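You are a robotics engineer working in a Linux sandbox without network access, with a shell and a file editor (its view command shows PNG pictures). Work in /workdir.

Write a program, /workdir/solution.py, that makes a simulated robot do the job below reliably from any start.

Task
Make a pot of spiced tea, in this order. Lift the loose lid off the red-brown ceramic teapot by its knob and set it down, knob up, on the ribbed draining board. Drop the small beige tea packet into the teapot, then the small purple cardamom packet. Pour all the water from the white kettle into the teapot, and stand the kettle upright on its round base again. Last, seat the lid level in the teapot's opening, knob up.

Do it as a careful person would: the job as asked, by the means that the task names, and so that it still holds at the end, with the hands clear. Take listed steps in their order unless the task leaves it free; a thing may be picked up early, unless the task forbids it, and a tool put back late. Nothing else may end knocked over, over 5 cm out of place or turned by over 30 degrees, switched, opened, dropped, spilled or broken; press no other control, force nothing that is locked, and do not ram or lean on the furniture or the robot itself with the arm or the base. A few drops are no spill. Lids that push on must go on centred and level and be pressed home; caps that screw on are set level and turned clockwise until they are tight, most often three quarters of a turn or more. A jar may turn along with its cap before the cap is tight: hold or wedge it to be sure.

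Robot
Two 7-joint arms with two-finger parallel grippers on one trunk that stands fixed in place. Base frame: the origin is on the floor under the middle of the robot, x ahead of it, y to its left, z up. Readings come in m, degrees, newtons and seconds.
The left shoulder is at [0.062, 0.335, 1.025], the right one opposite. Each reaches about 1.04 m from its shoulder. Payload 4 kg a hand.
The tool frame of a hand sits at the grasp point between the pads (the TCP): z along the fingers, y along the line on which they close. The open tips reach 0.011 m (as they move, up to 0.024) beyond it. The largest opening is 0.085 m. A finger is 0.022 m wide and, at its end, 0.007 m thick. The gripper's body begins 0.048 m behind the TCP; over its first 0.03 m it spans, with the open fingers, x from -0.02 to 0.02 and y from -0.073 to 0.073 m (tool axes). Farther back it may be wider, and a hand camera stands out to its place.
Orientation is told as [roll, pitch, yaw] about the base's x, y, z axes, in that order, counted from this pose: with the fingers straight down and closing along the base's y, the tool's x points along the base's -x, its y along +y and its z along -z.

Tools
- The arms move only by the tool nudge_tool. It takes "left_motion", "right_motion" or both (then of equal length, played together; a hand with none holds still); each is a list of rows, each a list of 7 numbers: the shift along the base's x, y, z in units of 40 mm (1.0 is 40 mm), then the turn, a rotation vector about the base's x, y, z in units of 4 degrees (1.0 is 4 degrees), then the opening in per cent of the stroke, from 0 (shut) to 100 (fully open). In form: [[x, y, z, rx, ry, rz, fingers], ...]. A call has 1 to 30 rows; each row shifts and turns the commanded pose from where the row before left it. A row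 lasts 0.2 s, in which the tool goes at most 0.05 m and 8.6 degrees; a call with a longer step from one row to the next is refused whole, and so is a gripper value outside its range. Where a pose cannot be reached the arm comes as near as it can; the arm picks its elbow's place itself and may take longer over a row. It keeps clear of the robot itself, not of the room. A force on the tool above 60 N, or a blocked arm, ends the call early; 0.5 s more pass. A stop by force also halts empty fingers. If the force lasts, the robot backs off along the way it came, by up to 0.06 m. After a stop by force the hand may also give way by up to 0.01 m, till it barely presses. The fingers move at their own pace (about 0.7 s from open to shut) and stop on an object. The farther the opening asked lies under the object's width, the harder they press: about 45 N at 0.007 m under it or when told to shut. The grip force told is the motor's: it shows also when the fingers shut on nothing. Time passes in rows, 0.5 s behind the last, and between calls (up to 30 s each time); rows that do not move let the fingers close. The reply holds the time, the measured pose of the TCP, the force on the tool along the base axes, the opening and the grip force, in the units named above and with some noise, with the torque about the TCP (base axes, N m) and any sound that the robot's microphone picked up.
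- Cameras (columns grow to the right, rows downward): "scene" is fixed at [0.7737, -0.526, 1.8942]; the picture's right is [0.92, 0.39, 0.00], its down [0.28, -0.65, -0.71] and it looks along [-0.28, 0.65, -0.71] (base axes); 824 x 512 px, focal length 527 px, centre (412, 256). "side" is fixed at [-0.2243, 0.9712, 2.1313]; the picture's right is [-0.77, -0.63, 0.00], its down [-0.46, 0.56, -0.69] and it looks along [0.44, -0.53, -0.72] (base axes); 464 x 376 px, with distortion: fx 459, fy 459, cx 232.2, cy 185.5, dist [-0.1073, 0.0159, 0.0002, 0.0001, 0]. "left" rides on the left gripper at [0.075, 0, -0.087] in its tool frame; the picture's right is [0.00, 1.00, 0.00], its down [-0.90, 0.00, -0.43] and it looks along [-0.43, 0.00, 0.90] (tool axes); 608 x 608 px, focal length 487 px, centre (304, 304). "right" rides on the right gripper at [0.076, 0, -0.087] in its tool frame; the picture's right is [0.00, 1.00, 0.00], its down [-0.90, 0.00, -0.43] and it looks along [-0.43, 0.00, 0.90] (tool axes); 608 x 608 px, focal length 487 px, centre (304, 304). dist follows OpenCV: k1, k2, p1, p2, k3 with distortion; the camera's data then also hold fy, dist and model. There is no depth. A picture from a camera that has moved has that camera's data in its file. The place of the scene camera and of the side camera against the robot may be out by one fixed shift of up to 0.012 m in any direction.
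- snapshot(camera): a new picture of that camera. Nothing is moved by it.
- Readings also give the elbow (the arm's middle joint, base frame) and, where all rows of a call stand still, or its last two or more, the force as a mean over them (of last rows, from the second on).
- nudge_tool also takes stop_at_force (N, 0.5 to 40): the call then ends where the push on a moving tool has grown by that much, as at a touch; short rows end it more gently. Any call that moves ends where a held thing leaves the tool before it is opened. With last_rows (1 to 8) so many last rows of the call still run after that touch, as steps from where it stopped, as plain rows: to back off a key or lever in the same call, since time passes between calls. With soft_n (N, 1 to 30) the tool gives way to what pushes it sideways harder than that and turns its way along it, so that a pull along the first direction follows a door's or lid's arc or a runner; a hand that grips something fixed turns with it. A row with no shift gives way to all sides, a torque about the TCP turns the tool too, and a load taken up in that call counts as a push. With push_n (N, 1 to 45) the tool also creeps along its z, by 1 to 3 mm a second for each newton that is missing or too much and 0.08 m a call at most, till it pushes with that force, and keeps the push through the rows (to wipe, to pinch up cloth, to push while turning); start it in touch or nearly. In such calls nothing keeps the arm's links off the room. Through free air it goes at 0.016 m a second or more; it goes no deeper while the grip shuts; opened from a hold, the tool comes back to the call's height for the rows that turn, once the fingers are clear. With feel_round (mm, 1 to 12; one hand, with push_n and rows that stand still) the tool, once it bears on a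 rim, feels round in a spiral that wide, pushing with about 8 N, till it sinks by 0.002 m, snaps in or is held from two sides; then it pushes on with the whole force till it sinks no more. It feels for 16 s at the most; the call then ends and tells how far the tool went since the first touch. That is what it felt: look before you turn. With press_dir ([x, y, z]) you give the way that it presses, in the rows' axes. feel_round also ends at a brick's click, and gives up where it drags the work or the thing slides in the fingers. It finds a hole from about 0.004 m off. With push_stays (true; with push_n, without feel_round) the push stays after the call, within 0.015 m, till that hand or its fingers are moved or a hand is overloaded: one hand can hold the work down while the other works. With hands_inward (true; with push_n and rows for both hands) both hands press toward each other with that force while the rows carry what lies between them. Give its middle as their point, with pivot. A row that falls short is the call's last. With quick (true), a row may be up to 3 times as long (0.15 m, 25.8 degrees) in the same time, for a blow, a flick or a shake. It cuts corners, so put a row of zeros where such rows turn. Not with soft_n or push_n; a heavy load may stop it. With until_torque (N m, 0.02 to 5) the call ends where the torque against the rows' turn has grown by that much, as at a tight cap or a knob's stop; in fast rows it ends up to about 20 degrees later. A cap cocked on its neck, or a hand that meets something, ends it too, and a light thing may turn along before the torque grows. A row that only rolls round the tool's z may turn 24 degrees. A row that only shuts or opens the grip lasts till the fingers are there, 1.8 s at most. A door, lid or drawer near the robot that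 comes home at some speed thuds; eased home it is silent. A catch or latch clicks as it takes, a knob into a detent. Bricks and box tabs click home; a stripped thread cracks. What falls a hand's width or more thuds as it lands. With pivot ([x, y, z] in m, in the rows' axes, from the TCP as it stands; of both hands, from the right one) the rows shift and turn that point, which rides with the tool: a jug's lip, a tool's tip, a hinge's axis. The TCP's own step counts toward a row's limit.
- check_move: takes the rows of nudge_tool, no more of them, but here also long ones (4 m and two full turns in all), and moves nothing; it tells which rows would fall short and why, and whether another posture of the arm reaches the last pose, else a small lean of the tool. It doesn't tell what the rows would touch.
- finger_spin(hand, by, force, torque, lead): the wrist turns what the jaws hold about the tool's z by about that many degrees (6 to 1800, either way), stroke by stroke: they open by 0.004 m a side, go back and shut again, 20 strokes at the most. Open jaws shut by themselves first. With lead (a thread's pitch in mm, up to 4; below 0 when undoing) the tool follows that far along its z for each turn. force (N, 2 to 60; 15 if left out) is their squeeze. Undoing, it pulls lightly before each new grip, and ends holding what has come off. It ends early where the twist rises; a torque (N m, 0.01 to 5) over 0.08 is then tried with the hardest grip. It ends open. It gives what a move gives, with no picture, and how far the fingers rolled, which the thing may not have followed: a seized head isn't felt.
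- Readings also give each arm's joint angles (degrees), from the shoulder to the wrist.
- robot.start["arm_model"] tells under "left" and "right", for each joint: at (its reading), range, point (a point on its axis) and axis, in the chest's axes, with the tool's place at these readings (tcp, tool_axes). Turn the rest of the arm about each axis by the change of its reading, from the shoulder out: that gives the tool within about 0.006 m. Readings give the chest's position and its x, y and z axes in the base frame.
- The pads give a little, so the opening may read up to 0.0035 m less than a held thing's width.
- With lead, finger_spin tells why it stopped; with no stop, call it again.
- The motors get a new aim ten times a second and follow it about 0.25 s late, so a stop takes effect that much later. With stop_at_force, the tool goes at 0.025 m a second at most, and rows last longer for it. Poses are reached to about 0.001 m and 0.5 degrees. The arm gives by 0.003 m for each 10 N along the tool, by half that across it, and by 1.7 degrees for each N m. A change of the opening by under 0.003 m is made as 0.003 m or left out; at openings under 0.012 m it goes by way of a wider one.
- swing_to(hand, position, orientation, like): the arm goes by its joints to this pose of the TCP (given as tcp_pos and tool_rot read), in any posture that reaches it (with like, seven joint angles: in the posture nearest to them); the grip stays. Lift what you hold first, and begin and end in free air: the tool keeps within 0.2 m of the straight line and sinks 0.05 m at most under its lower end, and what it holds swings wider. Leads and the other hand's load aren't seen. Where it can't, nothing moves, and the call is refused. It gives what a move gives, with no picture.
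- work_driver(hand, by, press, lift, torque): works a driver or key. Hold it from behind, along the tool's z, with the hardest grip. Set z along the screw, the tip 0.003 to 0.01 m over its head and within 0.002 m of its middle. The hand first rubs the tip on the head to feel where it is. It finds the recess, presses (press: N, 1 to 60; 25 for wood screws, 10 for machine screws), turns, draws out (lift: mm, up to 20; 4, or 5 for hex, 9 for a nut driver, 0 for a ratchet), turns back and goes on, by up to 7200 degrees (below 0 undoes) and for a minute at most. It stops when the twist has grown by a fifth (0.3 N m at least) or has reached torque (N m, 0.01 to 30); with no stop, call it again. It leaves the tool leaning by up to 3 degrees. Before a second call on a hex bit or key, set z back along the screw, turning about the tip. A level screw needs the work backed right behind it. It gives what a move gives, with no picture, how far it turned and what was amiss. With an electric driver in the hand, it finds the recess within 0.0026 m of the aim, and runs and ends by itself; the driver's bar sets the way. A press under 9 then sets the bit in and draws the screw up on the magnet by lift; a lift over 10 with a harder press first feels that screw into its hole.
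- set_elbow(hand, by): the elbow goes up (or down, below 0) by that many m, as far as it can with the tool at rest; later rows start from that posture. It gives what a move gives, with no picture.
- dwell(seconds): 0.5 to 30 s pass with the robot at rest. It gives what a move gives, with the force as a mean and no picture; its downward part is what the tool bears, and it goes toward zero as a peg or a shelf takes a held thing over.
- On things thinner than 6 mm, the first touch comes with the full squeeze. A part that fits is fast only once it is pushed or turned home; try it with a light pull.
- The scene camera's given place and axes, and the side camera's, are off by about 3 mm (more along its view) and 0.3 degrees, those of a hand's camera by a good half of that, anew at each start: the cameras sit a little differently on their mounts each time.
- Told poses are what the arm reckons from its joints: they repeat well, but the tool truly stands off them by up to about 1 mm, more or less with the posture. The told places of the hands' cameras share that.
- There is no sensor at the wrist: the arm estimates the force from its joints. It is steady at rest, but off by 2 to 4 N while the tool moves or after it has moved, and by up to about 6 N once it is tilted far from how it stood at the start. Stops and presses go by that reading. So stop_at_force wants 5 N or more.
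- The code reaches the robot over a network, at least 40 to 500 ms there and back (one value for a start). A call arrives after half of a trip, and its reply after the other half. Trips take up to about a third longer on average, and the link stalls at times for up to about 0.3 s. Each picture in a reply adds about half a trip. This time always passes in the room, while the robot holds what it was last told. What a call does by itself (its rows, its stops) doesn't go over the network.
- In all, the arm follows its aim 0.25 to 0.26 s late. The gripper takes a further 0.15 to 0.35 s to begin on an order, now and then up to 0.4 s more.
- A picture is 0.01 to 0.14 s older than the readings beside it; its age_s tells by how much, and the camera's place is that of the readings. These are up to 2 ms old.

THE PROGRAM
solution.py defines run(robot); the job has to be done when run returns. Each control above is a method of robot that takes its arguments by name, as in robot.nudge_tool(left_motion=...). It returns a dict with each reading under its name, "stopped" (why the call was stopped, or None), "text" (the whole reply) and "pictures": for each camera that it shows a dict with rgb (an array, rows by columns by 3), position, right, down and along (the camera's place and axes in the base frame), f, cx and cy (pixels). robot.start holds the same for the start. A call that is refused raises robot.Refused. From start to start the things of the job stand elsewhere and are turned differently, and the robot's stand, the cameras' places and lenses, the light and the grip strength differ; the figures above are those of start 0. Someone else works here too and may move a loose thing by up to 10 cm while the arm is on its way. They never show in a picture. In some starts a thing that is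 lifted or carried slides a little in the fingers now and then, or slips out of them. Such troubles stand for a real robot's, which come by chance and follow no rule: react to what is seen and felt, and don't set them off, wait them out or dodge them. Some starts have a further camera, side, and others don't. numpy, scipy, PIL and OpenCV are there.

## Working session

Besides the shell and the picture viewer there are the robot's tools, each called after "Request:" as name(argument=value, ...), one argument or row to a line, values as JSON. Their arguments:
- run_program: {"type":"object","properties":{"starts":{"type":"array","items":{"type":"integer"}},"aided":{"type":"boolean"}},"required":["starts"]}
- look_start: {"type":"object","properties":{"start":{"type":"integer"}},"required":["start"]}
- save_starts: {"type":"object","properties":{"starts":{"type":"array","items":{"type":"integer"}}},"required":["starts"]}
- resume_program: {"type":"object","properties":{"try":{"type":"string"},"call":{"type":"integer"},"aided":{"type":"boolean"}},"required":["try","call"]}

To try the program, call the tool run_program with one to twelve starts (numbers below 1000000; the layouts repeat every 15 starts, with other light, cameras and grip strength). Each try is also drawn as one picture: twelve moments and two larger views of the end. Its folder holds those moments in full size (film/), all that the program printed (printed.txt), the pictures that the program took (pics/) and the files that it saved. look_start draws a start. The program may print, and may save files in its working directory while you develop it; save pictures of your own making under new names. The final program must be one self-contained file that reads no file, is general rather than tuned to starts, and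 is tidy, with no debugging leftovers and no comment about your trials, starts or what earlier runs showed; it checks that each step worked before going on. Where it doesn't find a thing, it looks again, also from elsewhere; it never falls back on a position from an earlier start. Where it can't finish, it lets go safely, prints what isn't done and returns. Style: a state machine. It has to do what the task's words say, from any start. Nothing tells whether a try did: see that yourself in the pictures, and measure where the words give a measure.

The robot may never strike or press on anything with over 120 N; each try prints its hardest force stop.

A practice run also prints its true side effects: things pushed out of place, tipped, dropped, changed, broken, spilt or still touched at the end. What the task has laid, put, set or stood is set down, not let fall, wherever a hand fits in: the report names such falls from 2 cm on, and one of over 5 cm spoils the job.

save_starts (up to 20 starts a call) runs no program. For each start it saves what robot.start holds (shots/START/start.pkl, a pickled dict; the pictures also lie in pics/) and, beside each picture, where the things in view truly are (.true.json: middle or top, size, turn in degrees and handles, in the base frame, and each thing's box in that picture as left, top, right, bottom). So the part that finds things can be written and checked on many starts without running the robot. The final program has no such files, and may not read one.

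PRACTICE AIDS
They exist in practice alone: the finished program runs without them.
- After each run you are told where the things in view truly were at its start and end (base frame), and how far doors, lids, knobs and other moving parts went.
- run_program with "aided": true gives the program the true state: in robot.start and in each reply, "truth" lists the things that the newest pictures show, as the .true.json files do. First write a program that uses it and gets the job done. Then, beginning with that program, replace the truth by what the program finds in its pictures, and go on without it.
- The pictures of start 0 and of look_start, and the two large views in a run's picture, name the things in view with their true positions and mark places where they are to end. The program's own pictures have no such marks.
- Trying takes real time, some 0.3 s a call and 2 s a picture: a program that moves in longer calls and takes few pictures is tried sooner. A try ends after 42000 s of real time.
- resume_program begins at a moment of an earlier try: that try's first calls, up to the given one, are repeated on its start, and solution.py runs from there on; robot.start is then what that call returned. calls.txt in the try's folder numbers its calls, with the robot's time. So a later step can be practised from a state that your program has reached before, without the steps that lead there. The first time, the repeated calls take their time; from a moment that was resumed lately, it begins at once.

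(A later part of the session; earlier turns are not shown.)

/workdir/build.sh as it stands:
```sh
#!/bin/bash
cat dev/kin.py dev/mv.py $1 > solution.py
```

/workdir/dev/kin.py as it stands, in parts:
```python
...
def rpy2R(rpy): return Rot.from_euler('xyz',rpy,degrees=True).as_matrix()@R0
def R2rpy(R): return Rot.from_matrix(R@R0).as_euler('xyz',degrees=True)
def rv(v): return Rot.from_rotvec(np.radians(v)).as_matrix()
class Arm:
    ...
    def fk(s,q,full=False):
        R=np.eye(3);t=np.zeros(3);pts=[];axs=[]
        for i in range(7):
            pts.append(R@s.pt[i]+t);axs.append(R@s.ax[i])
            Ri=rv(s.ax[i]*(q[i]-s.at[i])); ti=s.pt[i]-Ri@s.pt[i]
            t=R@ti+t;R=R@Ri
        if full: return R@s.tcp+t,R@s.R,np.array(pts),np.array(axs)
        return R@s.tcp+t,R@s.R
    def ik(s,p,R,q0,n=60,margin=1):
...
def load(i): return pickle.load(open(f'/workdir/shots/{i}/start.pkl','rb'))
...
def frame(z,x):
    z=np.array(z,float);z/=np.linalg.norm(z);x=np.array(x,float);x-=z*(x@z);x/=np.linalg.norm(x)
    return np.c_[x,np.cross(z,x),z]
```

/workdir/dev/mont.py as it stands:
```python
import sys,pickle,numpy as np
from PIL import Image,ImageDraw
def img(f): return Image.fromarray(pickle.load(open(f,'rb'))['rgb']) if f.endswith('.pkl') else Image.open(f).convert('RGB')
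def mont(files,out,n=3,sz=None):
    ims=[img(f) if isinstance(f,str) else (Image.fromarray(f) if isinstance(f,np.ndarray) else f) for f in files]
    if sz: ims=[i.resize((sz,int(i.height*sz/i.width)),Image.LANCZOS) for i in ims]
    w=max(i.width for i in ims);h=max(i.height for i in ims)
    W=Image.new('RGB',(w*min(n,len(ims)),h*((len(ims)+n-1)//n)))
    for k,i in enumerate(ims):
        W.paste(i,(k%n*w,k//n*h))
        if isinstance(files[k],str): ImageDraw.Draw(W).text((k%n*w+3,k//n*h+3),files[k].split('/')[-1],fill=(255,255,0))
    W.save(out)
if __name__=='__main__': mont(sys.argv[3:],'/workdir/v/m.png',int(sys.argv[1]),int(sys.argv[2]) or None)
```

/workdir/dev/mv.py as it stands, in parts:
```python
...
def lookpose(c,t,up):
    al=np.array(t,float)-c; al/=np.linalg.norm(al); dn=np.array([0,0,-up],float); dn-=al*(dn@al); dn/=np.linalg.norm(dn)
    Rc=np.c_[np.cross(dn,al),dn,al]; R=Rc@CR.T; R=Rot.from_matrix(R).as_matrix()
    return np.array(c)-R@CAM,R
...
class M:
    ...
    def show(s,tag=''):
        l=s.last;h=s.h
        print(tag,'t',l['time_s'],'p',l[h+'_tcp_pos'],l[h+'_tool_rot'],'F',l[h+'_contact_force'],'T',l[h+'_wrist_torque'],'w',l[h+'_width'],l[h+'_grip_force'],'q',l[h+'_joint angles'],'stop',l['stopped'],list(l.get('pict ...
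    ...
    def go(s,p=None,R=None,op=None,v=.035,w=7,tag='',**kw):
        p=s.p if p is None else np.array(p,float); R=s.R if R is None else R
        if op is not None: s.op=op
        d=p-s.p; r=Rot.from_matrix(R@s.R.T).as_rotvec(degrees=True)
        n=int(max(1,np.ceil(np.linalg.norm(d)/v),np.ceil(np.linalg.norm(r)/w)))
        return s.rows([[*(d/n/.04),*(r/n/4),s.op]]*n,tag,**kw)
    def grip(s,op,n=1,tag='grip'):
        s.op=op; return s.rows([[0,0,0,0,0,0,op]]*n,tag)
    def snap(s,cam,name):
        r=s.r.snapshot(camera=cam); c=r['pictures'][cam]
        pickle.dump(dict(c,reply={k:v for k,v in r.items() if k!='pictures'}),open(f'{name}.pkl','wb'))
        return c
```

View /workdir/v/m.png

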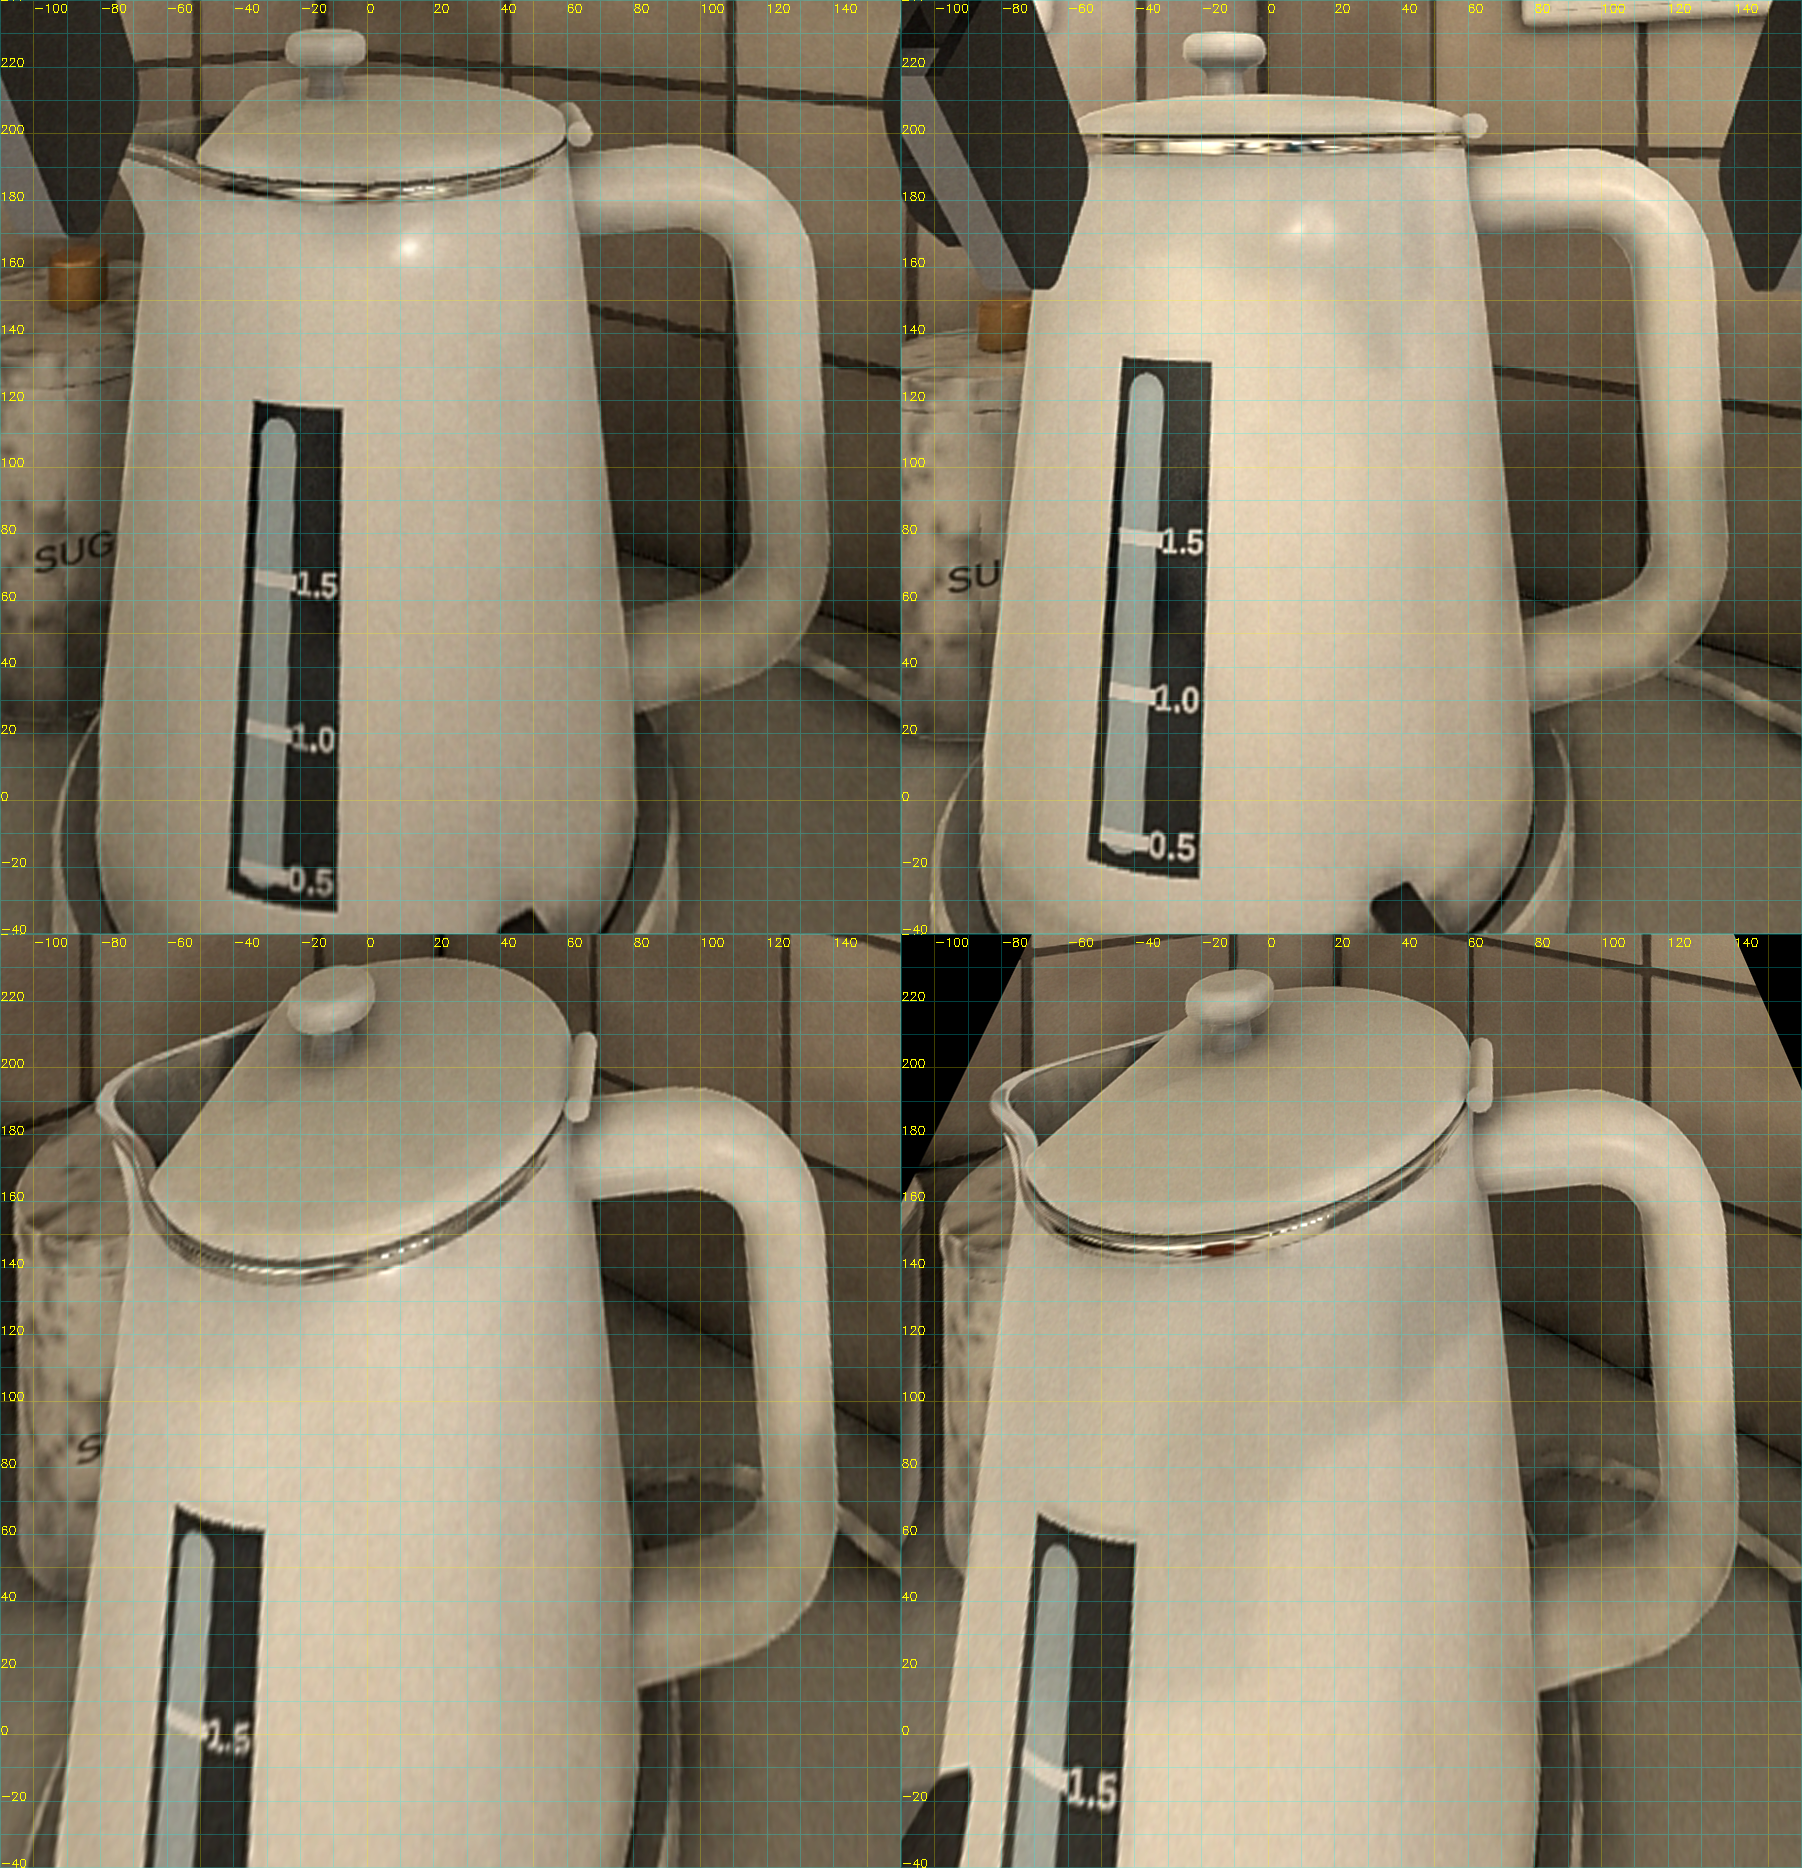

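```bash
cd /workdir; cat > t2.py <<'E'
import sys; sys.path.insert(0,'dev')
from kin import *
np.set_printoptions(precision=3,suppress=True,linewidth=200)
s=load(0);A=Arm(s)
rng=np.random.default_rng(0)
def Rk(psi,th): # kettle frame: x=u (to handle), z up; spout along psi
    return rv([0,0,psi+180])@rv([0,-th,0])
G=np.array([.123,0,.135]);LIP=np.array([-.081,0,.194])
def gR(phi,up): 
    f=np.radians(phi); return frame([0,np.cos(f),-np.sin(f)],[0,0,up])
# analytic-ish scan of self motion
def sols(p,R):
    out=[]
    S=A.pt[1];W=p-R[:,2]*.3094
    for k in range(40):
        q0=rng.uniform(A.rng[:,0],A.rng[:,1]); q0[1]=rng.uniform(-40,70)
        q,e=A.ik(p,R,q0,40)
        if e<1e-3:
            P,_,pts,_=A.fk(q,True)
            if pts[3][2]>1.2: out.append((q,pts[3],pts[5]))
    return out
for phi in (15,30,45):
  for o in ((0,0),(.1,.05)):
    R=Rk(120,0)@gR(phi,1);p=np.array([.674+o[0],.651+o[1],.926])+Rk(120,0)@G
    print('phi',phi,o)
    for q,e,w in sorted(sols(p,R),key=lambda x:x[1][1]): print('  ',q.round(0),e,w)
E
python3 t2.py
```

```text
phi 15 (0, 0)
   [-146.  -64.  -93.  107. -145.   40.   87.] [0.37  0.105 1.201] [0.477 0.395 1.141]
   [  38.   63.   87.  110. -146.   39.   89.] [0.367 0.108 1.208] [0.477 0.395 1.141]
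   [-147.  -58. -101.  107.   29.  -35.  -80.] [0.354 0.124 1.245] [0.477 0.395 1.141]
   [-149.  -53. -107.  107. -157.   32.  111.] [0.344 0.143 1.274] [0.477 0.395 1.141]
   [ 33.  49.  69. 110.  17. -30. -59.] [0.335 0.16  1.295] [0.477 0.395 1.141]
   [ 22.  38.  47. 110.  -8. -29. -22.] [0.306 0.237 1.353] [0.477 0.395 1.141]
   [ 22.  38.  46. 110. 171.  29. 159.] [0.306 0.238 1.354] [0.477 0.395 1.141]
   [-167.  -36. -144.  108.  169.   30.  167.] [0.301 0.258 1.363] [0.477 0.395 1.141]
   [-167.  -36. -144.  108.  169.   30.  167.] [0.301 0.258 1.363] [0.477 0.395 1.141]
   [ 17.  36.  38. 110. 165.  31. 169.] [0.299 0.264 1.365] [0.477 0.395 1.141]
   [ 15.  35.  35. 110. 163.  31. 172.] [0.297 0.272 1.368] [0.477 0.395 1.141]
   [ 12.  34.  30. 109. -21. -32.  -2.] [0.293 0.288 1.373] [0.477 0.395 1.141]
   [ -3.  32.   8. 109. -31. -37.  16.] [0.281 0.348 1.383] [0.477 0.395 1.141]
   [ -8.  32.   1. 109. -33. -39.  21.] [0.278 0.367 1.383] [0.477 0.395 1.141]
   [ 155.  -33.  161.  109.  146.   44. -149.] [0.272 0.411 1.38 ] [0.477 0.395 1.141]
   [ 143.  -37.  143.  110.  143.   50. -138.] [0.268 0.468 1.364] [0.477 0.395 1.141]
   [ -41.   43.  -50.  107.  140.   58. -127.] [0.266 0.522 1.337] [0.477 0.395 1.141]
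   [-52.  63. -80. 107. -36. -76.  77.] [0.282 0.628 1.223] [0.477 0.395 1.141]
phi 15 (0.1, 0.05)
   [ 24.  64.  77.  88.  39. -28. -96.] [0.412 0.185 1.205] [0.577 0.445 1.141]
   [-165.  -54. -124.   85. -158.   20.  117.] [0.387 0.229 1.27 ] [0.577 0.445 1.141]
   [  15.   50.   50.   87. -171.   19.  135.] [0.377 0.253 1.291] [0.577 0.445 1.141]
   [ 15.  50.  49.  87.   8. -19. -44.] [0.376 0.255 1.292] [0.577 0.445 1.141]
   [ 10.  47.  39.  87. 174.  19. 157.] [0.366 0.284 1.31 ] [0.577 0.445 1.141]
   [  8.  46.  36.  87. -11. -19. -16.] [0.362 0.295 1.316] [0.577 0.445 1.141]
   [  7.  45.  33.  87. 166.  19. 168.] [0.36  0.301 1.318] [0.577 0.445 1.141]
   [  -0.   43.   21.   87.  154.   22. -173.] [0.349 0.338 1.33 ] [0.577 0.445 1.141]
   [ 174.  -43. -165.   86.  -25.  -23.   10.] [0.348 0.344 1.332] [0.577 0.445 1.141]
   [160. -42. 172.  87. -36. -29.  33.] [0.332 0.41  1.336] [0.577 0.445 1.141]
   [ -24.   44.  -19.   86.  138.   35. -135.] [0.324 0.452 1.329] [0.577 0.445 1.141]
   [-27.  45. -25.  86. -43. -37.  49.] [0.321 0.471 1.323] [0.577 0.445 1.141]
   [136. -54. 125.  88. -40. -49.  68.] [0.314 0.554 1.275] [0.577 0.445 1.141]
   [ -41.   55.  -55.   85.  139.   51. -110.] [0.314 0.562 1.268] [0.577 0.445 1.141]
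   [135. -56. 122.  88. -39. -51.  70.] [0.314 0.564 1.266] [0.577 0.445 1.141]
   [130. -66. 104.  88. -36. -61.  84.] [0.317 0.613 1.2  ] [0.577 0.445 1.141]
phi 30 (0, 0)
   [  30.   42.   68.   99. -102.   19.   69.] [0.309 0.194 1.336] [0.503 0.41  1.216]
   [-164.  -34. -136.   97. -110.    6.   87.] [0.283 0.25  1.373] [0.503 0.41  1.216]
   [ 19.  32.  44.  99.  55.  -4. -78.] [0.278 0.264 1.379] [0.503 0.41  1.216]
   [-170.  -31. -146.   97. -164.    2.  145.] [0.274 0.276 1.384] [0.503 0.41  1.216]
   [  16.   31.   39.   99. -173.    2.  152.] [0.273 0.278 1.384] [0.503 0.41  1.216]
   [ 15.  31.  39.  99.   7.  -2. -28.] [0.273 0.278 1.384] [0.503 0.411 1.216]
   [-171.  -31. -147.   97.   -1.   -2.  -17.] [0.273 0.28  1.385] [0.503 0.411 1.216]
   [ 15.  31.  38.  99. 173.   2. 166.] [0.272 0.28  1.385] [0.503 0.41  1.216]
   [-171.  -31. -147.   97.  173.    2.  168.] [0.272 0.281 1.385] [0.503 0.41  1.216]
   [ 15.  31.  37.  99. 169.   2. 170.] [0.272 0.281 1.385] [0.503 0.41  1.216]
   [-172.  -31. -148.   97.  168.    2.  173.] [0.272 0.282 1.386] [0.503 0.41  1.216]
   [ 11.  30.  32.  99. -52.  -4.  33.] [0.268 0.295 1.389] [0.503 0.411 1.216]
   [ 174.  -28. -170.   98.  -71.  -11.   59.] [0.258 0.333 1.397] [0.503 0.41  1.216]
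   [ 173.  -28. -170.   98.  108.   11. -120.] [0.258 0.335 1.397] [0.504 0.41  1.216]
   [ 173.  -28. -171.   98.  -71.  -11.   60.] [0.257 0.337 1.397] [0.503 0.41  1.216]
   [ -3.  28.  11.  98. -76. -13.  62.] [0.255 0.346 1.397] [0.503 0.41  1.216]
   [-10.  28.   1.  98. -77. -17.  66.] [0.251 0.368 1.398] [0.503 0.41  1.216]
   [-17.  28.  -9.  98. -77. -21.  69.] [0.247 0.392 1.397] [0.503 0.41  1.216]
phi 30 (0.1, 0.05)
   [  19.   56.   72.   76.   92.  -30. -139.] [0.397 0.226 1.255] [0.603 0.46  1.216]
   [  18.   55.   70.   76.   94.  -28. -139.] [0.394 0.23  1.261] [0.603 0.46  1.216]
   [  17.   54.   67.   75.   97.  -26. -139.] [0.389 0.237 1.27 ] [0.603 0.46  1.216]
   [-167.  -53. -118.   73.  100.  -25. -140.] [0.386 0.241 1.276] [0.603 0.46  1.216]
   [-171.  -48. -129.   73.  -69.   18.   37.] [0.372 0.265 1.3  ] [0.603 0.46  1.216]
   [-173.  -47. -134.   73.  -63.   16.   33.] [0.366 0.276 1.309] [0.603 0.461 1.216]
   [  2.  42.  29.  75. 168.  -8. 170.] [0.345 0.326 1.335] [0.603 0.46  1.216]
   [  1.  42.  28.  75. 173.  -8. 166.] [0.344 0.33  1.336] [0.603 0.46  1.216]
   [ -0.  42.  25.  75.   5.   8. -25.] [0.341 0.338 1.338] [0.603 0.461 1.216]
   [  -1.   41.   23.   75. -169.   -8.  150.] [0.34  0.341 1.339] [0.603 0.46  1.216]
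   [ 174.  -41. -162.   74.   18.    8.  -33.] [0.339 0.343 1.34 ] [0.603 0.46  1.216]
   [ -7.  40.  13.  74.  44.  11. -58.] [0.332 0.368 1.344] [0.603 0.46  1.216]
   [ 167.  -40. -174.   74. -128.  -11.  118.] [0.33  0.372 1.345] [0.603 0.46  1.216]
   [-10.  40.   7.  74.  55.  13. -66.] [0.328 0.382 1.345] [0.603 0.46  1.216]
   [ -15.   40.   -2.   74. -112.  -16.  106.] [0.323 0.404 1.345] [0.603 0.46  1.216]
   [160. -41. 172.  74.  73.  17. -75.] [0.322 0.408 1.345] [0.603 0.46  1.216]
   [ 159.  -41.  170.   74. -105.  -18.  103.] [0.321 0.412 1.345] [0.603 0.46  1.216]
   [157. -41. 168.  74.  77.  19. -77.] [0.32  0.419 1.344] [0.603 0.46  1.216]
   [157. -41. 167.  74.  77.  19. -78.] [0.319 0.42  1.344] [0.603 0.46  1.216]
   [142. -47. 136.  75.  97.  35. -81.] [0.309 0.503 1.317] [0.603 0.46  1.216]
   [-37.  49. -48.  73.  99.  39. -80.] [0.308 0.523 1.305] [0.603 0.46  1.216]
   [-38.  50. -51.  73. 100.  41. -80.] [0.308 0.531 1.299] [0.603 0.46  1.216]
   [134. -58. 109.  76. -68. -53. 104.] [0.313 0.576 1.254] [0.603 0.46  1.216]
   [133. -58. 108.  76. -67. -53. 104.] [0.314 0.579 1.25 ] [0.603 0.46  1.216]
   [-44.  61. -74.  72. 114.  56. -74.] [0.317 0.588 1.235] [0.603 0.46  1.216]
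phi 45 (0, 0)
   [-157.  -47. -104.   81.  114.  -45. -150.] [0.344 0.195 1.305] [0.546 0.435 1.28 ]
   [  25.   43.   70.   84.  122.  -39. -155.] [0.326 0.216 1.33 ] [0.546 0.435 1.28 ]
   [ 18.  36.  53.  83. -38.  31.  13.] [0.299 0.259 1.364] [0.546 0.435 1.28 ]
   [-168.  -35. -133.   81.  -35.   30.   12.] [0.298 0.261 1.365] [0.546 0.435 1.28 ]
   [-171.  -34. -140.   81.  -26.   28.    6.] [0.291 0.277 1.373] [0.546 0.435 1.28 ]
   [  6.  31.  30.  83. 172. -26. 170.] [0.276 0.313 1.386] [0.546 0.435 1.28 ]
   [ -0.  29.  19.  83.   5.  26. -20.] [0.269 0.336 1.39 ] [0.546 0.435 1.28 ]
   [  -1.   29.   18.   83. -173.  -26.  158.] [0.268 0.34  1.391] [0.546 0.435 1.28 ]
   [ -2.  29.  16.  83.   9.  26. -23.] [0.267 0.343 1.391] [0.546 0.435 1.28 ]
   [ -13.   29.   -1.   82. -152.  -28.  142.] [0.258 0.381 1.393] [0.546 0.435 1.28 ]
   [159. -29. 170.  82.  35.  29. -40.] [0.256 0.388 1.393] [0.546 0.435 1.28 ]
   [-31.  33. -32.  81.  56.  37. -56.] [0.249 0.452 1.381] [0.546 0.435 1.28 ]
   [-38.  36. -45.  81.  66.  43. -61.] [0.248 0.486 1.368] [0.546 0.435 1.28 ]
   [ 135.  -37.  128.   84. -109.  -45.  117.] [0.249 0.495 1.363] [0.546 0.435 1.28 ]
   [130. -44. 112.  84.  82.  55. -66.] [0.255 0.543 1.331] [0.546 0.435 1.28 ]
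   [-48.  51. -77.  81.  90.  64. -67.] [0.266 0.577 1.296] [0.546 0.435 1.28 ]
   [-49.  52. -79.  81. -88. -66. 113.] [0.269 0.583 1.289] [0.546 0.435 1.28 ]
   [127. -57.  90.  84.  98.  73. -67.] [0.281 0.602 1.258] [0.546 0.435 1.28 ]
phi 45 (0.1, 0.05)
   [-173.  -60. -101.   52.  108.  -57. -163.] [0.422 0.269 1.23 ] [0.646 0.485 1.28 ]
   [-173.  -59. -104.   52.  -69.   55.   17.] [0.419 0.272 1.237] [0.646 0.485 1.28 ]
   [-174.  -57. -110.   52.  117.  -53. -165.] [0.412 0.277 1.25 ] [0.646 0.485 1.28 ]
   [  9.  56.  70.  55. -61.  51.  14.] [0.407 0.281 1.258] [0.646 0.485 1.28 ]
   [   6.   51.   57.   55.  132.  -46. -171.] [0.391 0.3   1.283] [0.646 0.485 1.28 ]
   [   5.   50.   50.   55.  140.  -43. -174.] [0.384 0.312 1.293] [0.646 0.485 1.28 ]
   [ -0.  47.  36.  55. -25.  40.  -1.] [0.37  0.337 1.309] [0.646 0.485 1.28 ]
   [ -5.  45.  23.  54. 170. -38. 171.] [0.359 0.363 1.319] [0.646 0.485 1.28 ]
   [ 165.  -45. -174.   54.    8.   38.  -17.] [0.351 0.387 1.324] [0.646 0.485 1.28 ]
   [158. -45. 168.  54.  28.  40. -28.] [0.341 0.424 1.324] [0.646 0.485 1.28 ]
   [-20.  45. -12.  53.  30.  41. -31.] [0.338 0.437 1.322] [0.646 0.485 1.28 ]
   [153. -46. 157.  54.  40.  42. -34.] [0.336 0.448 1.32 ] [0.646 0.485 1.28 ]
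   [153. -46. 156.  54.  41.  42. -34.] [0.336 0.451 1.319] [0.646 0.485 1.28 ]
   [ 150.  -47.  148.   55. -131.  -44.  142.] [0.334 0.467 1.314] [0.646 0.485 1.28 ]
   [-26.  47. -28.  53.  46.  45. -38.] [0.334 0.47  1.313] [0.646 0.485 1.28 ]
   [ -33.   53.  -51.   53. -112.  -53.  134.] [0.333 0.517 1.285] [0.646 0.485 1.28 ]
   [143. -53. 125.  55.  71.  53. -46.] [0.333 0.518 1.284] [0.646 0.485 1.28 ]
   [-33.  53. -52.  52.  70.  54. -46.] [0.333 0.52  1.283] [0.646 0.485 1.28 ]
   [-37.  59. -70.  52. -94. -62. 132.] [0.34  0.551 1.248] [0.646 0.485 1.28 ]
   [-38.  64. -84.  52.  98.  69. -48.] [0.35  0.569 1.214] [0.646 0.485 1.28 ]
```

```bash
cd /workdir; cat >> dev/mv.py <<'E'
def Rk(psi,th): return rv([0,0,psi+180])@rv([0,-th,0])
LIP=np.array([-.081,0,.194])
def gR(phi,up=1,yaw=0):
    f=np.radians(phi); return rv([0,0,yaw])@frame([0,np.cos(f),-np.sin(f)],[0,0,up])
def T(m,name,cam='scene',save=None):
    r=m.r.snapshot(camera=cam)
    if save: pickle.dump(dict(r['pictures'][cam],reply={k:v for k,v in r.items() if k!='pictures'}),open(f'{save}.pkl','wb'))
    for t in r.get('truth',[]):
        if t['name']==name: return t
def swing(m,p,R,like,tag='swing'):
    m.last=m.r.swing_to(hand=m.h,position=list(map(float,p)),orientation=list(map(float,R2rpy(R))),like=list(map(float,like))); m.show(tag)
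E
cat > e2.py <<'E'
def run(robot):
    m=M(robot);A=Arm(robot.start)
    G=np.array([.123,0,.135]);O=np.array([.674,.651,.926])
    R=Rk(120,0)@gR(30);p=O+Rk(120,0)@G
    q,e=A.ik(p-R[:,2]*.10,R,[-10,28,1,98,-77,-17,66]);print(q,e)
    m.go((.45,.35,1.25),rpy2R((0,-20,90)),op=60)
    swing(m,p-R[:,2]*.10,R,q)
    m.snap('left','pre')
    m.go(p-R[:,2]*.04,R,v=.02,tag='near');m.snap('left','near')
    m.go(p+R[:,2]*.004,R,v=.01,stop_at_force=10,tag='in');m.snap('left','in')
    m.grip(0,3);m.snap('left','closed');print(T(m,'kettle',save='sc0'))
    m.last=robot.dwell(seconds=1);m.show('dwell')
    m.go(m.p+[0,0,.04],m.R,v=.005,tag='lift');m.snap('left','lifted');print(T(m,'kettle',save='sc1'))
    m.last=robot.dwell(seconds=5);m.show('dwell');print(T(m,'kettle',save='sc2'))
    m.snap('left','lifted2');m.snap('side','sd')
E
./build.sh e2.py
```

```text
(no output)
```

Request:
run_program(
  starts=[0],
  aided=true,
)

```text
start 0: the program ran to its end; ended at 31 s after 18 calls; force stops 0; side effects: kettle is still touched; picture: runs/003_start0/film.png
truly, at the start (base frame, m): teapot lid middle [0.396, 0.494, 1.039], turned 90.0 degrees; draining board top [0.5, 0.085, 0.918], turned 0.0 degrees; assam packet middle [0.426, 0.003, 0.925], turned 58.0 degrees; teapot middle [0.396, 0.49, 0.969], turned 90.0 degrees; cardamom packet middle [0.372, 0.168, 0.925], turned -114.0 degrees; kettle middle [0.69, 0.623, 1.024], turned -60.0 degrees; tap spout middle [0.636, -0.211, 1.179], turned to 0.0 degrees (shut 0.0, open 72.0); cold tap middle [0.713, -0.285, 0.966], turned to 0.0 degrees (shut 0.0, open 80.0); hot tap middle [0.713, -0.155, 0.966], turned to 0.0 degrees (shut 0.0, open 80.0); sink plug middle [0.68, -0.11, 0.933], turned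 0.0 degrees
truly, at the end (base frame, m): teapot lid middle [0.396, 0.494, 1.039], turned 90.0 degrees; draining board top [0.5, 0.085, 0.918], turned 0.0 degrees; assam packet middle [0.426, 0.003, 0.925], turned 58.0 degrees; teapot middle [0.396, 0.49, 0.969], turned 90.0 degrees; cardamom packet middle [0.372, 0.168, 0.925], turned -114.0 degrees; kettle middle [0.69, 0.624, 1.065], turned -60.0 degrees; kettle lid middle [0.677, 0.647, 1.166], turned to -0.0 degrees (shut 0.0, open 82.0); kettle switch middle [0.618, 0.556, 0.989], turned to 0.0 degrees (shut 0.0, open 14.0); corner socket second switch middle [0.832, 0.53, 1.241], turned to 20.0 degrees (shut 0.0, open 20.0); corner socket third switch middle [0.832, 0.462, 1.241], turned to 20.0 degrees (shut 0.0, open 20.0); toaster middle [0.705, 0.367, 0.995], turned 0.0 degrees; kettle cord middle [0.802, 0.386, 0.971]; kettle base middle [0.674, 0.651, 0.921], turned -60.0 degrees; toaster lever middle [0.705, 0.339, 1.032], slid to -0.0 (shut 0.0, open 0.068); sugar caddy lid middle [0.692, 0.796, 1.04], turned -33.0 degrees; kettle plug middle [0.821, 0.289, 1.2], turned -90.0 degrees
truly, parts that move: tap spout turns from 0 (shut) to 72 (open) degrees: 0 at the start, 0 to 0 on the way, 0 at the end; cold tap turns from 0 (shut) to 80 (open) degrees: 0 at the start, 0 to 0 on the way, 0 at the end; hot tap turns from 0 (shut) to 80 (open) degrees: 0 at the start, 0 to 0 on the way, 0 at the end; toaster lever slides from 0 (shut) to 68 (open) mm: -0 at the start, -0 to -0 on the way, -0 at the end; toaster cancel button slides from 0 (shut) to 2 (open) mm: -0 at the start, -0 to -0 on the way, -0 at the end; drainer socket first switch turns from 0 (shut) to 20 (open) degrees: 20 at the start,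 20 to 20 on the way, 20 at the end; kettle lid turns from 0 (shut) to 82 (open) degrees: -0 at the start, -0 to -0 on the way, -0 at the end; corner socket third switch turns from 0 (shut) to 20 (open) degrees: 20 at the start, 20 to 20 on the way, 20 at the end
[ -5.3002  14.2605   0.7784 107.8587 -90.586  -20.4695  77.9398] 1.953599176235924e-05
 t 3.5 p [0.4511, 0.3499, 1.2492] [0.0, -19.8, 90.2] F [-1.1, -2.2, 0.0] T [0.13, -0.27, 0.04] w 0.0512 0.1 q [13.6, 14.4, 2.4, 55.4, 20.4, 112.9, 86.2] stop None [] []
swing t 11.4 p [0.661, 0.501, 1.1108] [-0.2, 59.8, -150.2] F [-0.3, -3.9, 1.5] T [0.1, 0.2, 0.2] w 0.0512 0.0 q [-4.7, 14.3, 1.5, 107.7, -91.6, -20.3, 79.0] stop None [] []
near t 13.1 p [0.7048, 0.528, 1.0812] [-0.1, 60.2, -150.1] F [-0.2, -2.0, 0.9] T [-0.18, 0.05, 0.07] w 0.0512 0.0 q [-6.6, 22.1, 3.2, 102.7, -80.2, -17.4, 68.2] stop None [] []
in t 15.9 p [0.7386, 0.5451, 1.0594] [-0.1, 60.2, -150.1] F [-1.6, -2.4, 0.4] T [0.06, 0.19, 0.06] w 0.0512 0.0 q [-8.2, 28.0, 3.2, 97.7, -75.5, -16.1, 64.0] stop None [] []
grip t 18.2 p [0.7389, 0.5449, 1.059] [1.7, 60.0, -148.6] F [-0.8, -1.6, 0.5] T [-0.33, -0.04, 0.01] w 0.0241 44.5 q [-8.8, 27.9, 2.9, 97.7, -75.1, -15.4, 63.1] stop None [] []
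{'name': 'kettle', 'centre': [0.69, 0.623, 1.024], 'size': [0.219, 0.156, 0.196], 'yaw': -60.0, 'tilt': 0, 'foot_top_z': [0.926, 1.122], 'handles': [[0.737, 0.542, 1.039]]}
dwell t 20.6 p [0.7389, 0.545, 1.059] [1.8, 60.0, -148.5] F [-0.7, -1.7, 0.4] T [-0.35, -0.09, 0.05] w 0.0241 43.5 q [-8.8, 27.9, 2.9, 97.7, -75.1, -15.4, 63.1] stop None [] []
lift t 23.9 p [0.7385, 0.5458, 1.099] [0.2, 60.0, -149.8] F [-1.8, -1.9, -10.8] T [-1.06, -0.5, 0.03] w 0.0241 44.2 q [-8.9, 25.0, 2.3, 94.0, -99.4, -16.1, 89.0] stop None [] []
{'name': 'kettle', 'centre': [0.69, 0.624, 1.065], 'size': [0.219, 0.156, 0.196], 'yaw': -60.0, 'tilt': 1, 'foot_top_z': [0.965, 1.164], 'handles': [[0.737, 0.543, 1.079]]}
dwell t 30.3 p [0.7387, 0.5454, 1.0991] [0.3, 60.0, -149.8] F [-1.7, -2.1, -10.8] T [-1.03, -0.49, 0.03] w 0.0241 43.7 q [-8.9, 25.0, 2.3, 94.0, -99.4, -16.0, 89.0] stop None [] []
{'name': 'kettle', 'centre': [0.69, 0.624, 1.065], 'size': [0.219, 0.156, 0.196], 'yaw': -60.0, 'tilt': 1, 'foot_top_z': [0.965, 1.165], 'handles': [[0.737, 0.543, 1.079]]}
```

```bash
cd /workdir; d=runs/003_start0; python3 dev/mont.py 3 600 $d/{pre,near,in,closed,lifted2,sc2}.pkl
```

```text
(no output)
```

View /workdir/v/m.png

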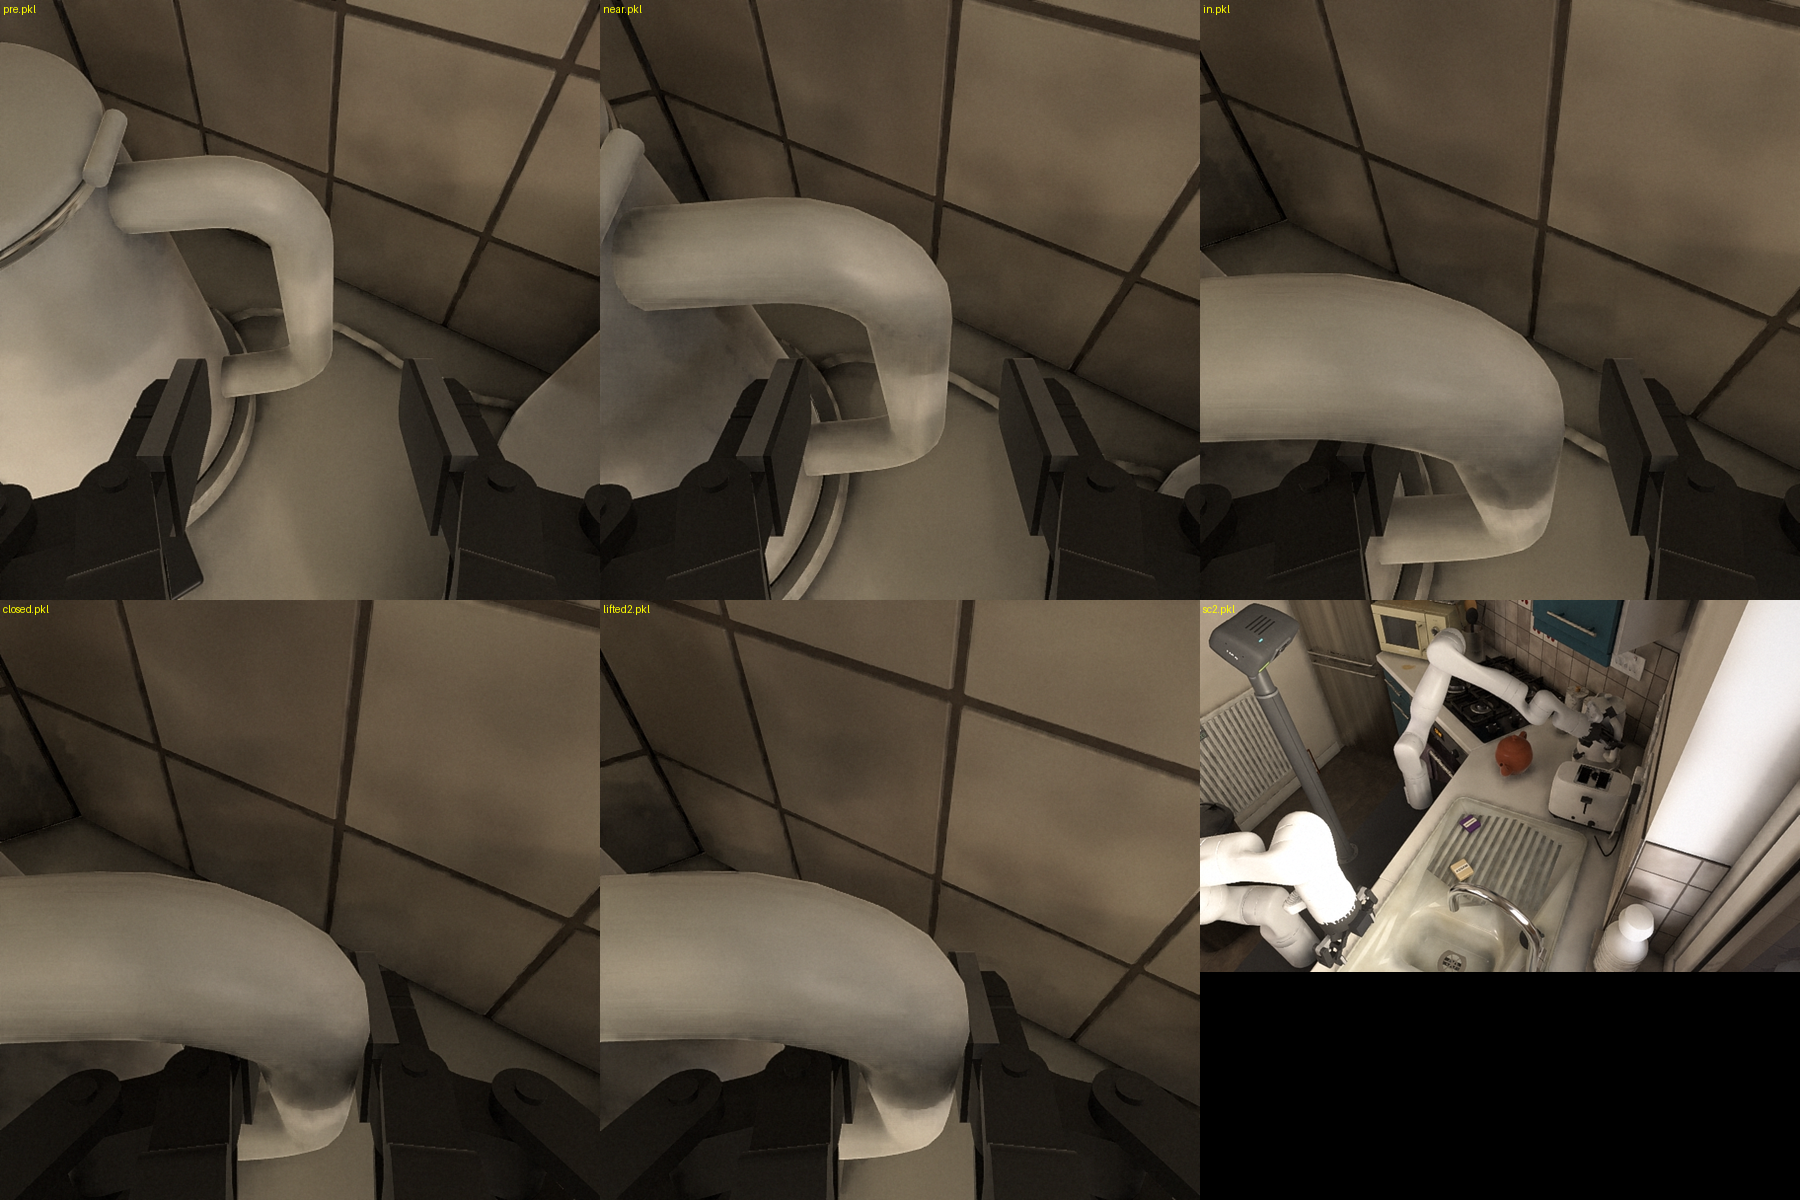

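```bash
cd /workdir; cat > e3.py <<'E'
def run(robot):
    m=M(robot);r=M(robot,'right');A=Arm(robot.start)
    Tp=np.array([.396,.494,1.0])
    # right camera as observer
    p,R=lookpose((.42,.10,1.12),(.396,.494,1.02),-1)
    r.go((.37,-.2,1.22),rpy2R((0,0,40)));r.go((.40,0,1.22),rpy2R((0,-20,90)));r.go(p,R,tag='obs');r.snap('right','r0')
    p,R=lookpose((.42,.22,1.07),(.396,.494,1.02),-1)
    r.go(p,R,tag='obs');r.snap('right','r1')
    p,R=lookpose((.42,.0,1.12),(.396,.494,1.02),-1)
    r.go(p,R,tag='obs')
    m.last=r.last
    m.go((.396,.494,1.22),rpy2R((0,0,30)),op=50);m.snap('left','l0')
    m.go((.396,.494,1.12),rpy2R((0,0,30)));m.snap('left','l1')
    m.go((.396,.494,1.065),rpy2R((0,0,30)));m.snap('left','l2');r.snap('right','r2')
    m.go((.396,.494,1.062),rpy2R((0,0,30)));m.grip(0,3);m.snap('left','l3');r.snap('right','r3')
    m.go((.396,.494,1.12),rpy2R((0,0,30)),v=.01);m.snap('left','l4');r.snap('right','r4');print(T(m,'teapot lid'))
    m.go((.396,.35,1.10),rpy2R((0,0,30)),v=.02);m.snap('left','l5');r.snap('right','r5');print(T(m,'teapot lid'))
    r.last=m.last
    r.go((.37,-.2,1.22),rpy2R((0,0,40)));r.go((.37,-.335,1.2),rpy2R((0,0,0)))
    m.go((.53,.1,1.05),rpy2R((0,0,30)));m.snap('left','l6')
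    m.go((.53,.1,.975),rpy2R((0,0,30)));m.snap('left','l7')
    m.go((.53,.1,.94),rpy2R((0,0,30)),v=.002,stop_at_force=5);m.snap('left','l8');print(T(m,'teapot lid'))
    m.grip(50,3);m.go((.53,.1,1.05),rpy2R((0,0,30)));m.snap('left','l9');print(T(m,'teapot lid'))
    m.go((.396,.494,1.15),rpy2R((0,0,30)),op=100);m.snap('left','l10')
    m.go((.396,.494,1.08),rpy2R((0,20,30)),op=100);m.snap('left','l11')
E
./build.sh e3.py
```

```text
(no output)
```

Request:
run_program(
  starts=[0],
  aided=true,
)

```text
start 0: the program ran to its end; ended at 54 s after 43 calls; force stops 0; side effects: none; picture: runs/004_start0/film.png
truly, at the start (base frame, m): teapot lid middle [0.396, 0.494, 1.039], turned 90.0 degrees; draining board top [0.5, 0.085, 0.918], turned 0.0 degrees; assam packet middle [0.426, 0.003, 0.925], turned 58.0 degrees; teapot middle [0.396, 0.49, 0.969], turned 90.0 degrees; cardamom packet middle [0.372, 0.168, 0.925], turned -114.0 degrees; kettle middle [0.69, 0.623, 1.024], turned -60.0 degrees; tap spout middle [0.636, -0.211, 1.179], turned to 0.0 degrees (shut 0.0, open 72.0); cold tap middle [0.713, -0.285, 0.966], turned to 0.0 degrees (shut 0.0, open 80.0); hot tap middle [0.713, -0.155, 0.966], turned to 0.0 degrees (shut 0.0, open 80.0); sink plug middle [0.68, -0.11, 0.933], turned 0.0 degrees
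truly, at the end (base frame, m): teapot lid middle [0.531, 0.099, 0.938], turned 90.0 degrees; draining board top [0.5, 0.085, 0.918], turned 0.0 degrees; assam packet middle [0.426, 0.003, 0.925], turned 58.0 degrees; teapot middle [0.396, 0.49, 0.969], turned 90.0 degrees; cardamom packet middle [0.372, 0.168, 0.925], turned -114.0 degrees; kettle middle [0.69, 0.623, 1.024], turned -60.0 degrees; kettle switch middle [0.618, 0.554, 0.948], turned to 0.0 degrees (shut 0.0, open 14.0); gas hob front left knob middle [0.234, 0.665, 0.93], turned to 0.0 degrees (shut 0.0, open 160.0); tap spout middle [0.636, -0.211, 1.179], turned to 0.0 degrees (shut 0.0, open 72.0); kettle lid middle [0.677, 0.648, 1.125], turned to -0.0 degrees (shut 0.0, open 82.0); gas hob back left knob middle [0.297, 0.764, 0.93], turned to 0.0 degrees (shut 0.0, open 160.0); salt pot middle [0.502, 0.787, 0.945], turned -33.0 degrees; toaster middle [0.705, 0.367, 0.995], turned 0.0 degrees; toaster lever middle [0.705, 0.339, 1.032], slid to -0.0 (shut 0.0, open 0.068); kettle base middle [0.674, 0.651, 0.921], turned -60.0 degrees; gas hob back right knob middle [0.361, 0.864, 0.93], turned to 0.0 degrees (shut 0.0, open 160.0)
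truly, parts that move: tap spout turns from 0 (shut) to 72 (open) degrees: 0 at the start, 0 to 0 on the way, 0 at the end; cold tap turns from 0 (shut) to 80 (open) degrees: 0 at the start, 0 to 0 on the way, 0 at the end; hot tap turns from 0 (shut) to 80 (open) degrees: 0 at the start, 0 to 0 on the way, 0 at the end; corner cupboard drawer slides from 0 (shut) to 390 (open) mm: 0 at the start, 0 to 0 on the way, 0 at the end; toaster cancel button slides from 0 (shut) to 2 (open) mm: -0 at the start, -0 to -0 on the way, -0 at the end; toaster lever slides from 0 (shut) to 68 (open) mm: -0 at the start, -0 to -0 on the way, -0 at the end; toaster browning dial turns from 0 (shut) to 250 (open) degrees: 100 at the start, 100 to 100 on the way, 100 at the end; kettle switch turns from 0 (shut) to 14 (open) degrees: 0 at the start, 0 to 0 on the way, 0 at the end
yaw': 90.0, 'tilt': 0, 'foot_top_z': [1.069, 1.109], 'handles': [[0.395, 0.494, 1.105]]}
 t 26.8 p [0.3957, 0.3496, 1.0986] [0.1, 0.1, 30.0] F [-1.3, -2.1, -1.2] T [0.42, -0.2, -0.08] w 0.0195 44.6 q [103.1, -9.3, 98.3, 94.9, 9.3, 84.0, 144.3] stop None [] []
{'name': 'teapot lid', 'centre': [0.396, 0.351, 1.072], 'size': [0.086, 0.086, 0.04], 'yaw': 90.0, 'tilt': 0, 'foot_top_z': [1.051, 1.092], 'handles': [[0.396, 0.351, 1.087]]}
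 t 31.0 p [0.3704, -0.2, 1.2211] [0.3, -0.1, 40.0] F [0.3, 0.5, 2.2] T [-0.06, 0.05, 0.01] w 0.0851 0.1 q [-29.0, 32.8, -106.9, 67.9, 35.5, 117.4, 157.4] stop None [] []
 t 33.0 p [0.3691, -0.3353, 1.1989] [0.1, 0.3, 0.0] F [1.6, 0.3, 1.0] T [0.09, 0.27, -0.04] w 0.0851 0.1 q [-62.4, 30.0, -109.1, 76.6, 30.1, 111.3, 142.4] stop None [] []
 t 36.3 p [0.5299, 0.1025, 1.051] [-0.1, -0.1, 30.1] F [-0.5, -1.8, -1.8] T [0.26, -0.05, 0.01] w 0.0195 44.9 q [174.6, -39.3, 119.7, 67.2, 33.5, 90.4, 102.1] stop None [] []
 t 38.8 p [0.5308, 0.0991, 0.9754] [-0.1, -0.1, 30.1] F [-0.4, -1.8, -1.6] T [0.36, 0.09, 0.02] w 0.0195 44.6 q [174.2, -42.4, 122.4, 76.9, 35.5, 79.3, 98.9] stop None [] []
 t 41.4 p [0.5308, 0.099, 0.9652] [0.0, 0.0, 30.1] F [-0.7, -1.5, -0.3] T [-0.01, -0.06, 0.22] w 0.0195 44.6 q [174.0, -43.1, 122.3, 78.0, 36.2, 78.1, 98.2] stop stopped in row 8 (left hand): the force on the tool changed by as much as was asked; the commanded pose now lies on the row's line, as far along as the tool got [] []
{'name': 'teapot lid', 'centre': [0.531, 0.099, 0.938], 'size': [0.086, 0.086, 0.04], 'yaw': 90.0, 'tilt': 0, 'foot_top_z': [0.918, 0.958], 'handles': [[0.531, 0.099, 0.954]]}
grip t 43.9 p [0.5308, 0.099, 0.9652] [0.0, -0.1, 30.1] F [-0.5, -1.9, -0.3] T [0.01, -0.04, 0.22] w 0.0422 0.0 q [174.1, -43.1, 122.3, 78.0, 36.2, 78.1, 98.2] stop None [] []
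 t 46.0 p [0.5298, 0.1005, 1.0486] [0.0, 0.0, 30.0] F [0.1, -2.7, -1.8] T [0.38, 0.05, 0.01] w 0.0422 0.2 q [174.9, -39.5, 119.8, 67.3, 33.5, 90.3, 101.8] stop None [] []
{'name': 'teapot lid', 'centre': [0.531, 0.099, 0.938], 'size': [0.086, 0.086, 0.04], 'yaw': 90.0, 'tilt': 0, 'foot_top_z': [0.918, 0.958], 'handles': [[0.531, 0.099, 0.954]]}
 t 50.8 p [0.3961, 0.4931, 1.1505] [0.0, 0.3, 30.0] F [-0.3, -1.3, -1.3] T [0.04, -0.03, -0.09] w 0.0851 0.0 q [95.4, -21.1, 97.0, 79.8, 21.0, 97.2, 154.8] stop None [] []
 t 53.2 p [0.3954, 0.4948, 1.0813] [0.0, 19.9, 30.1] F [-1.5, -0.2, -0.9] T [-0.04, -0.3, 0.0] w 0.0851 0.0 q [113.8, -36.6, 109.9, 75.3, 24.0, 107.7, 149.0] stop None [] []
```

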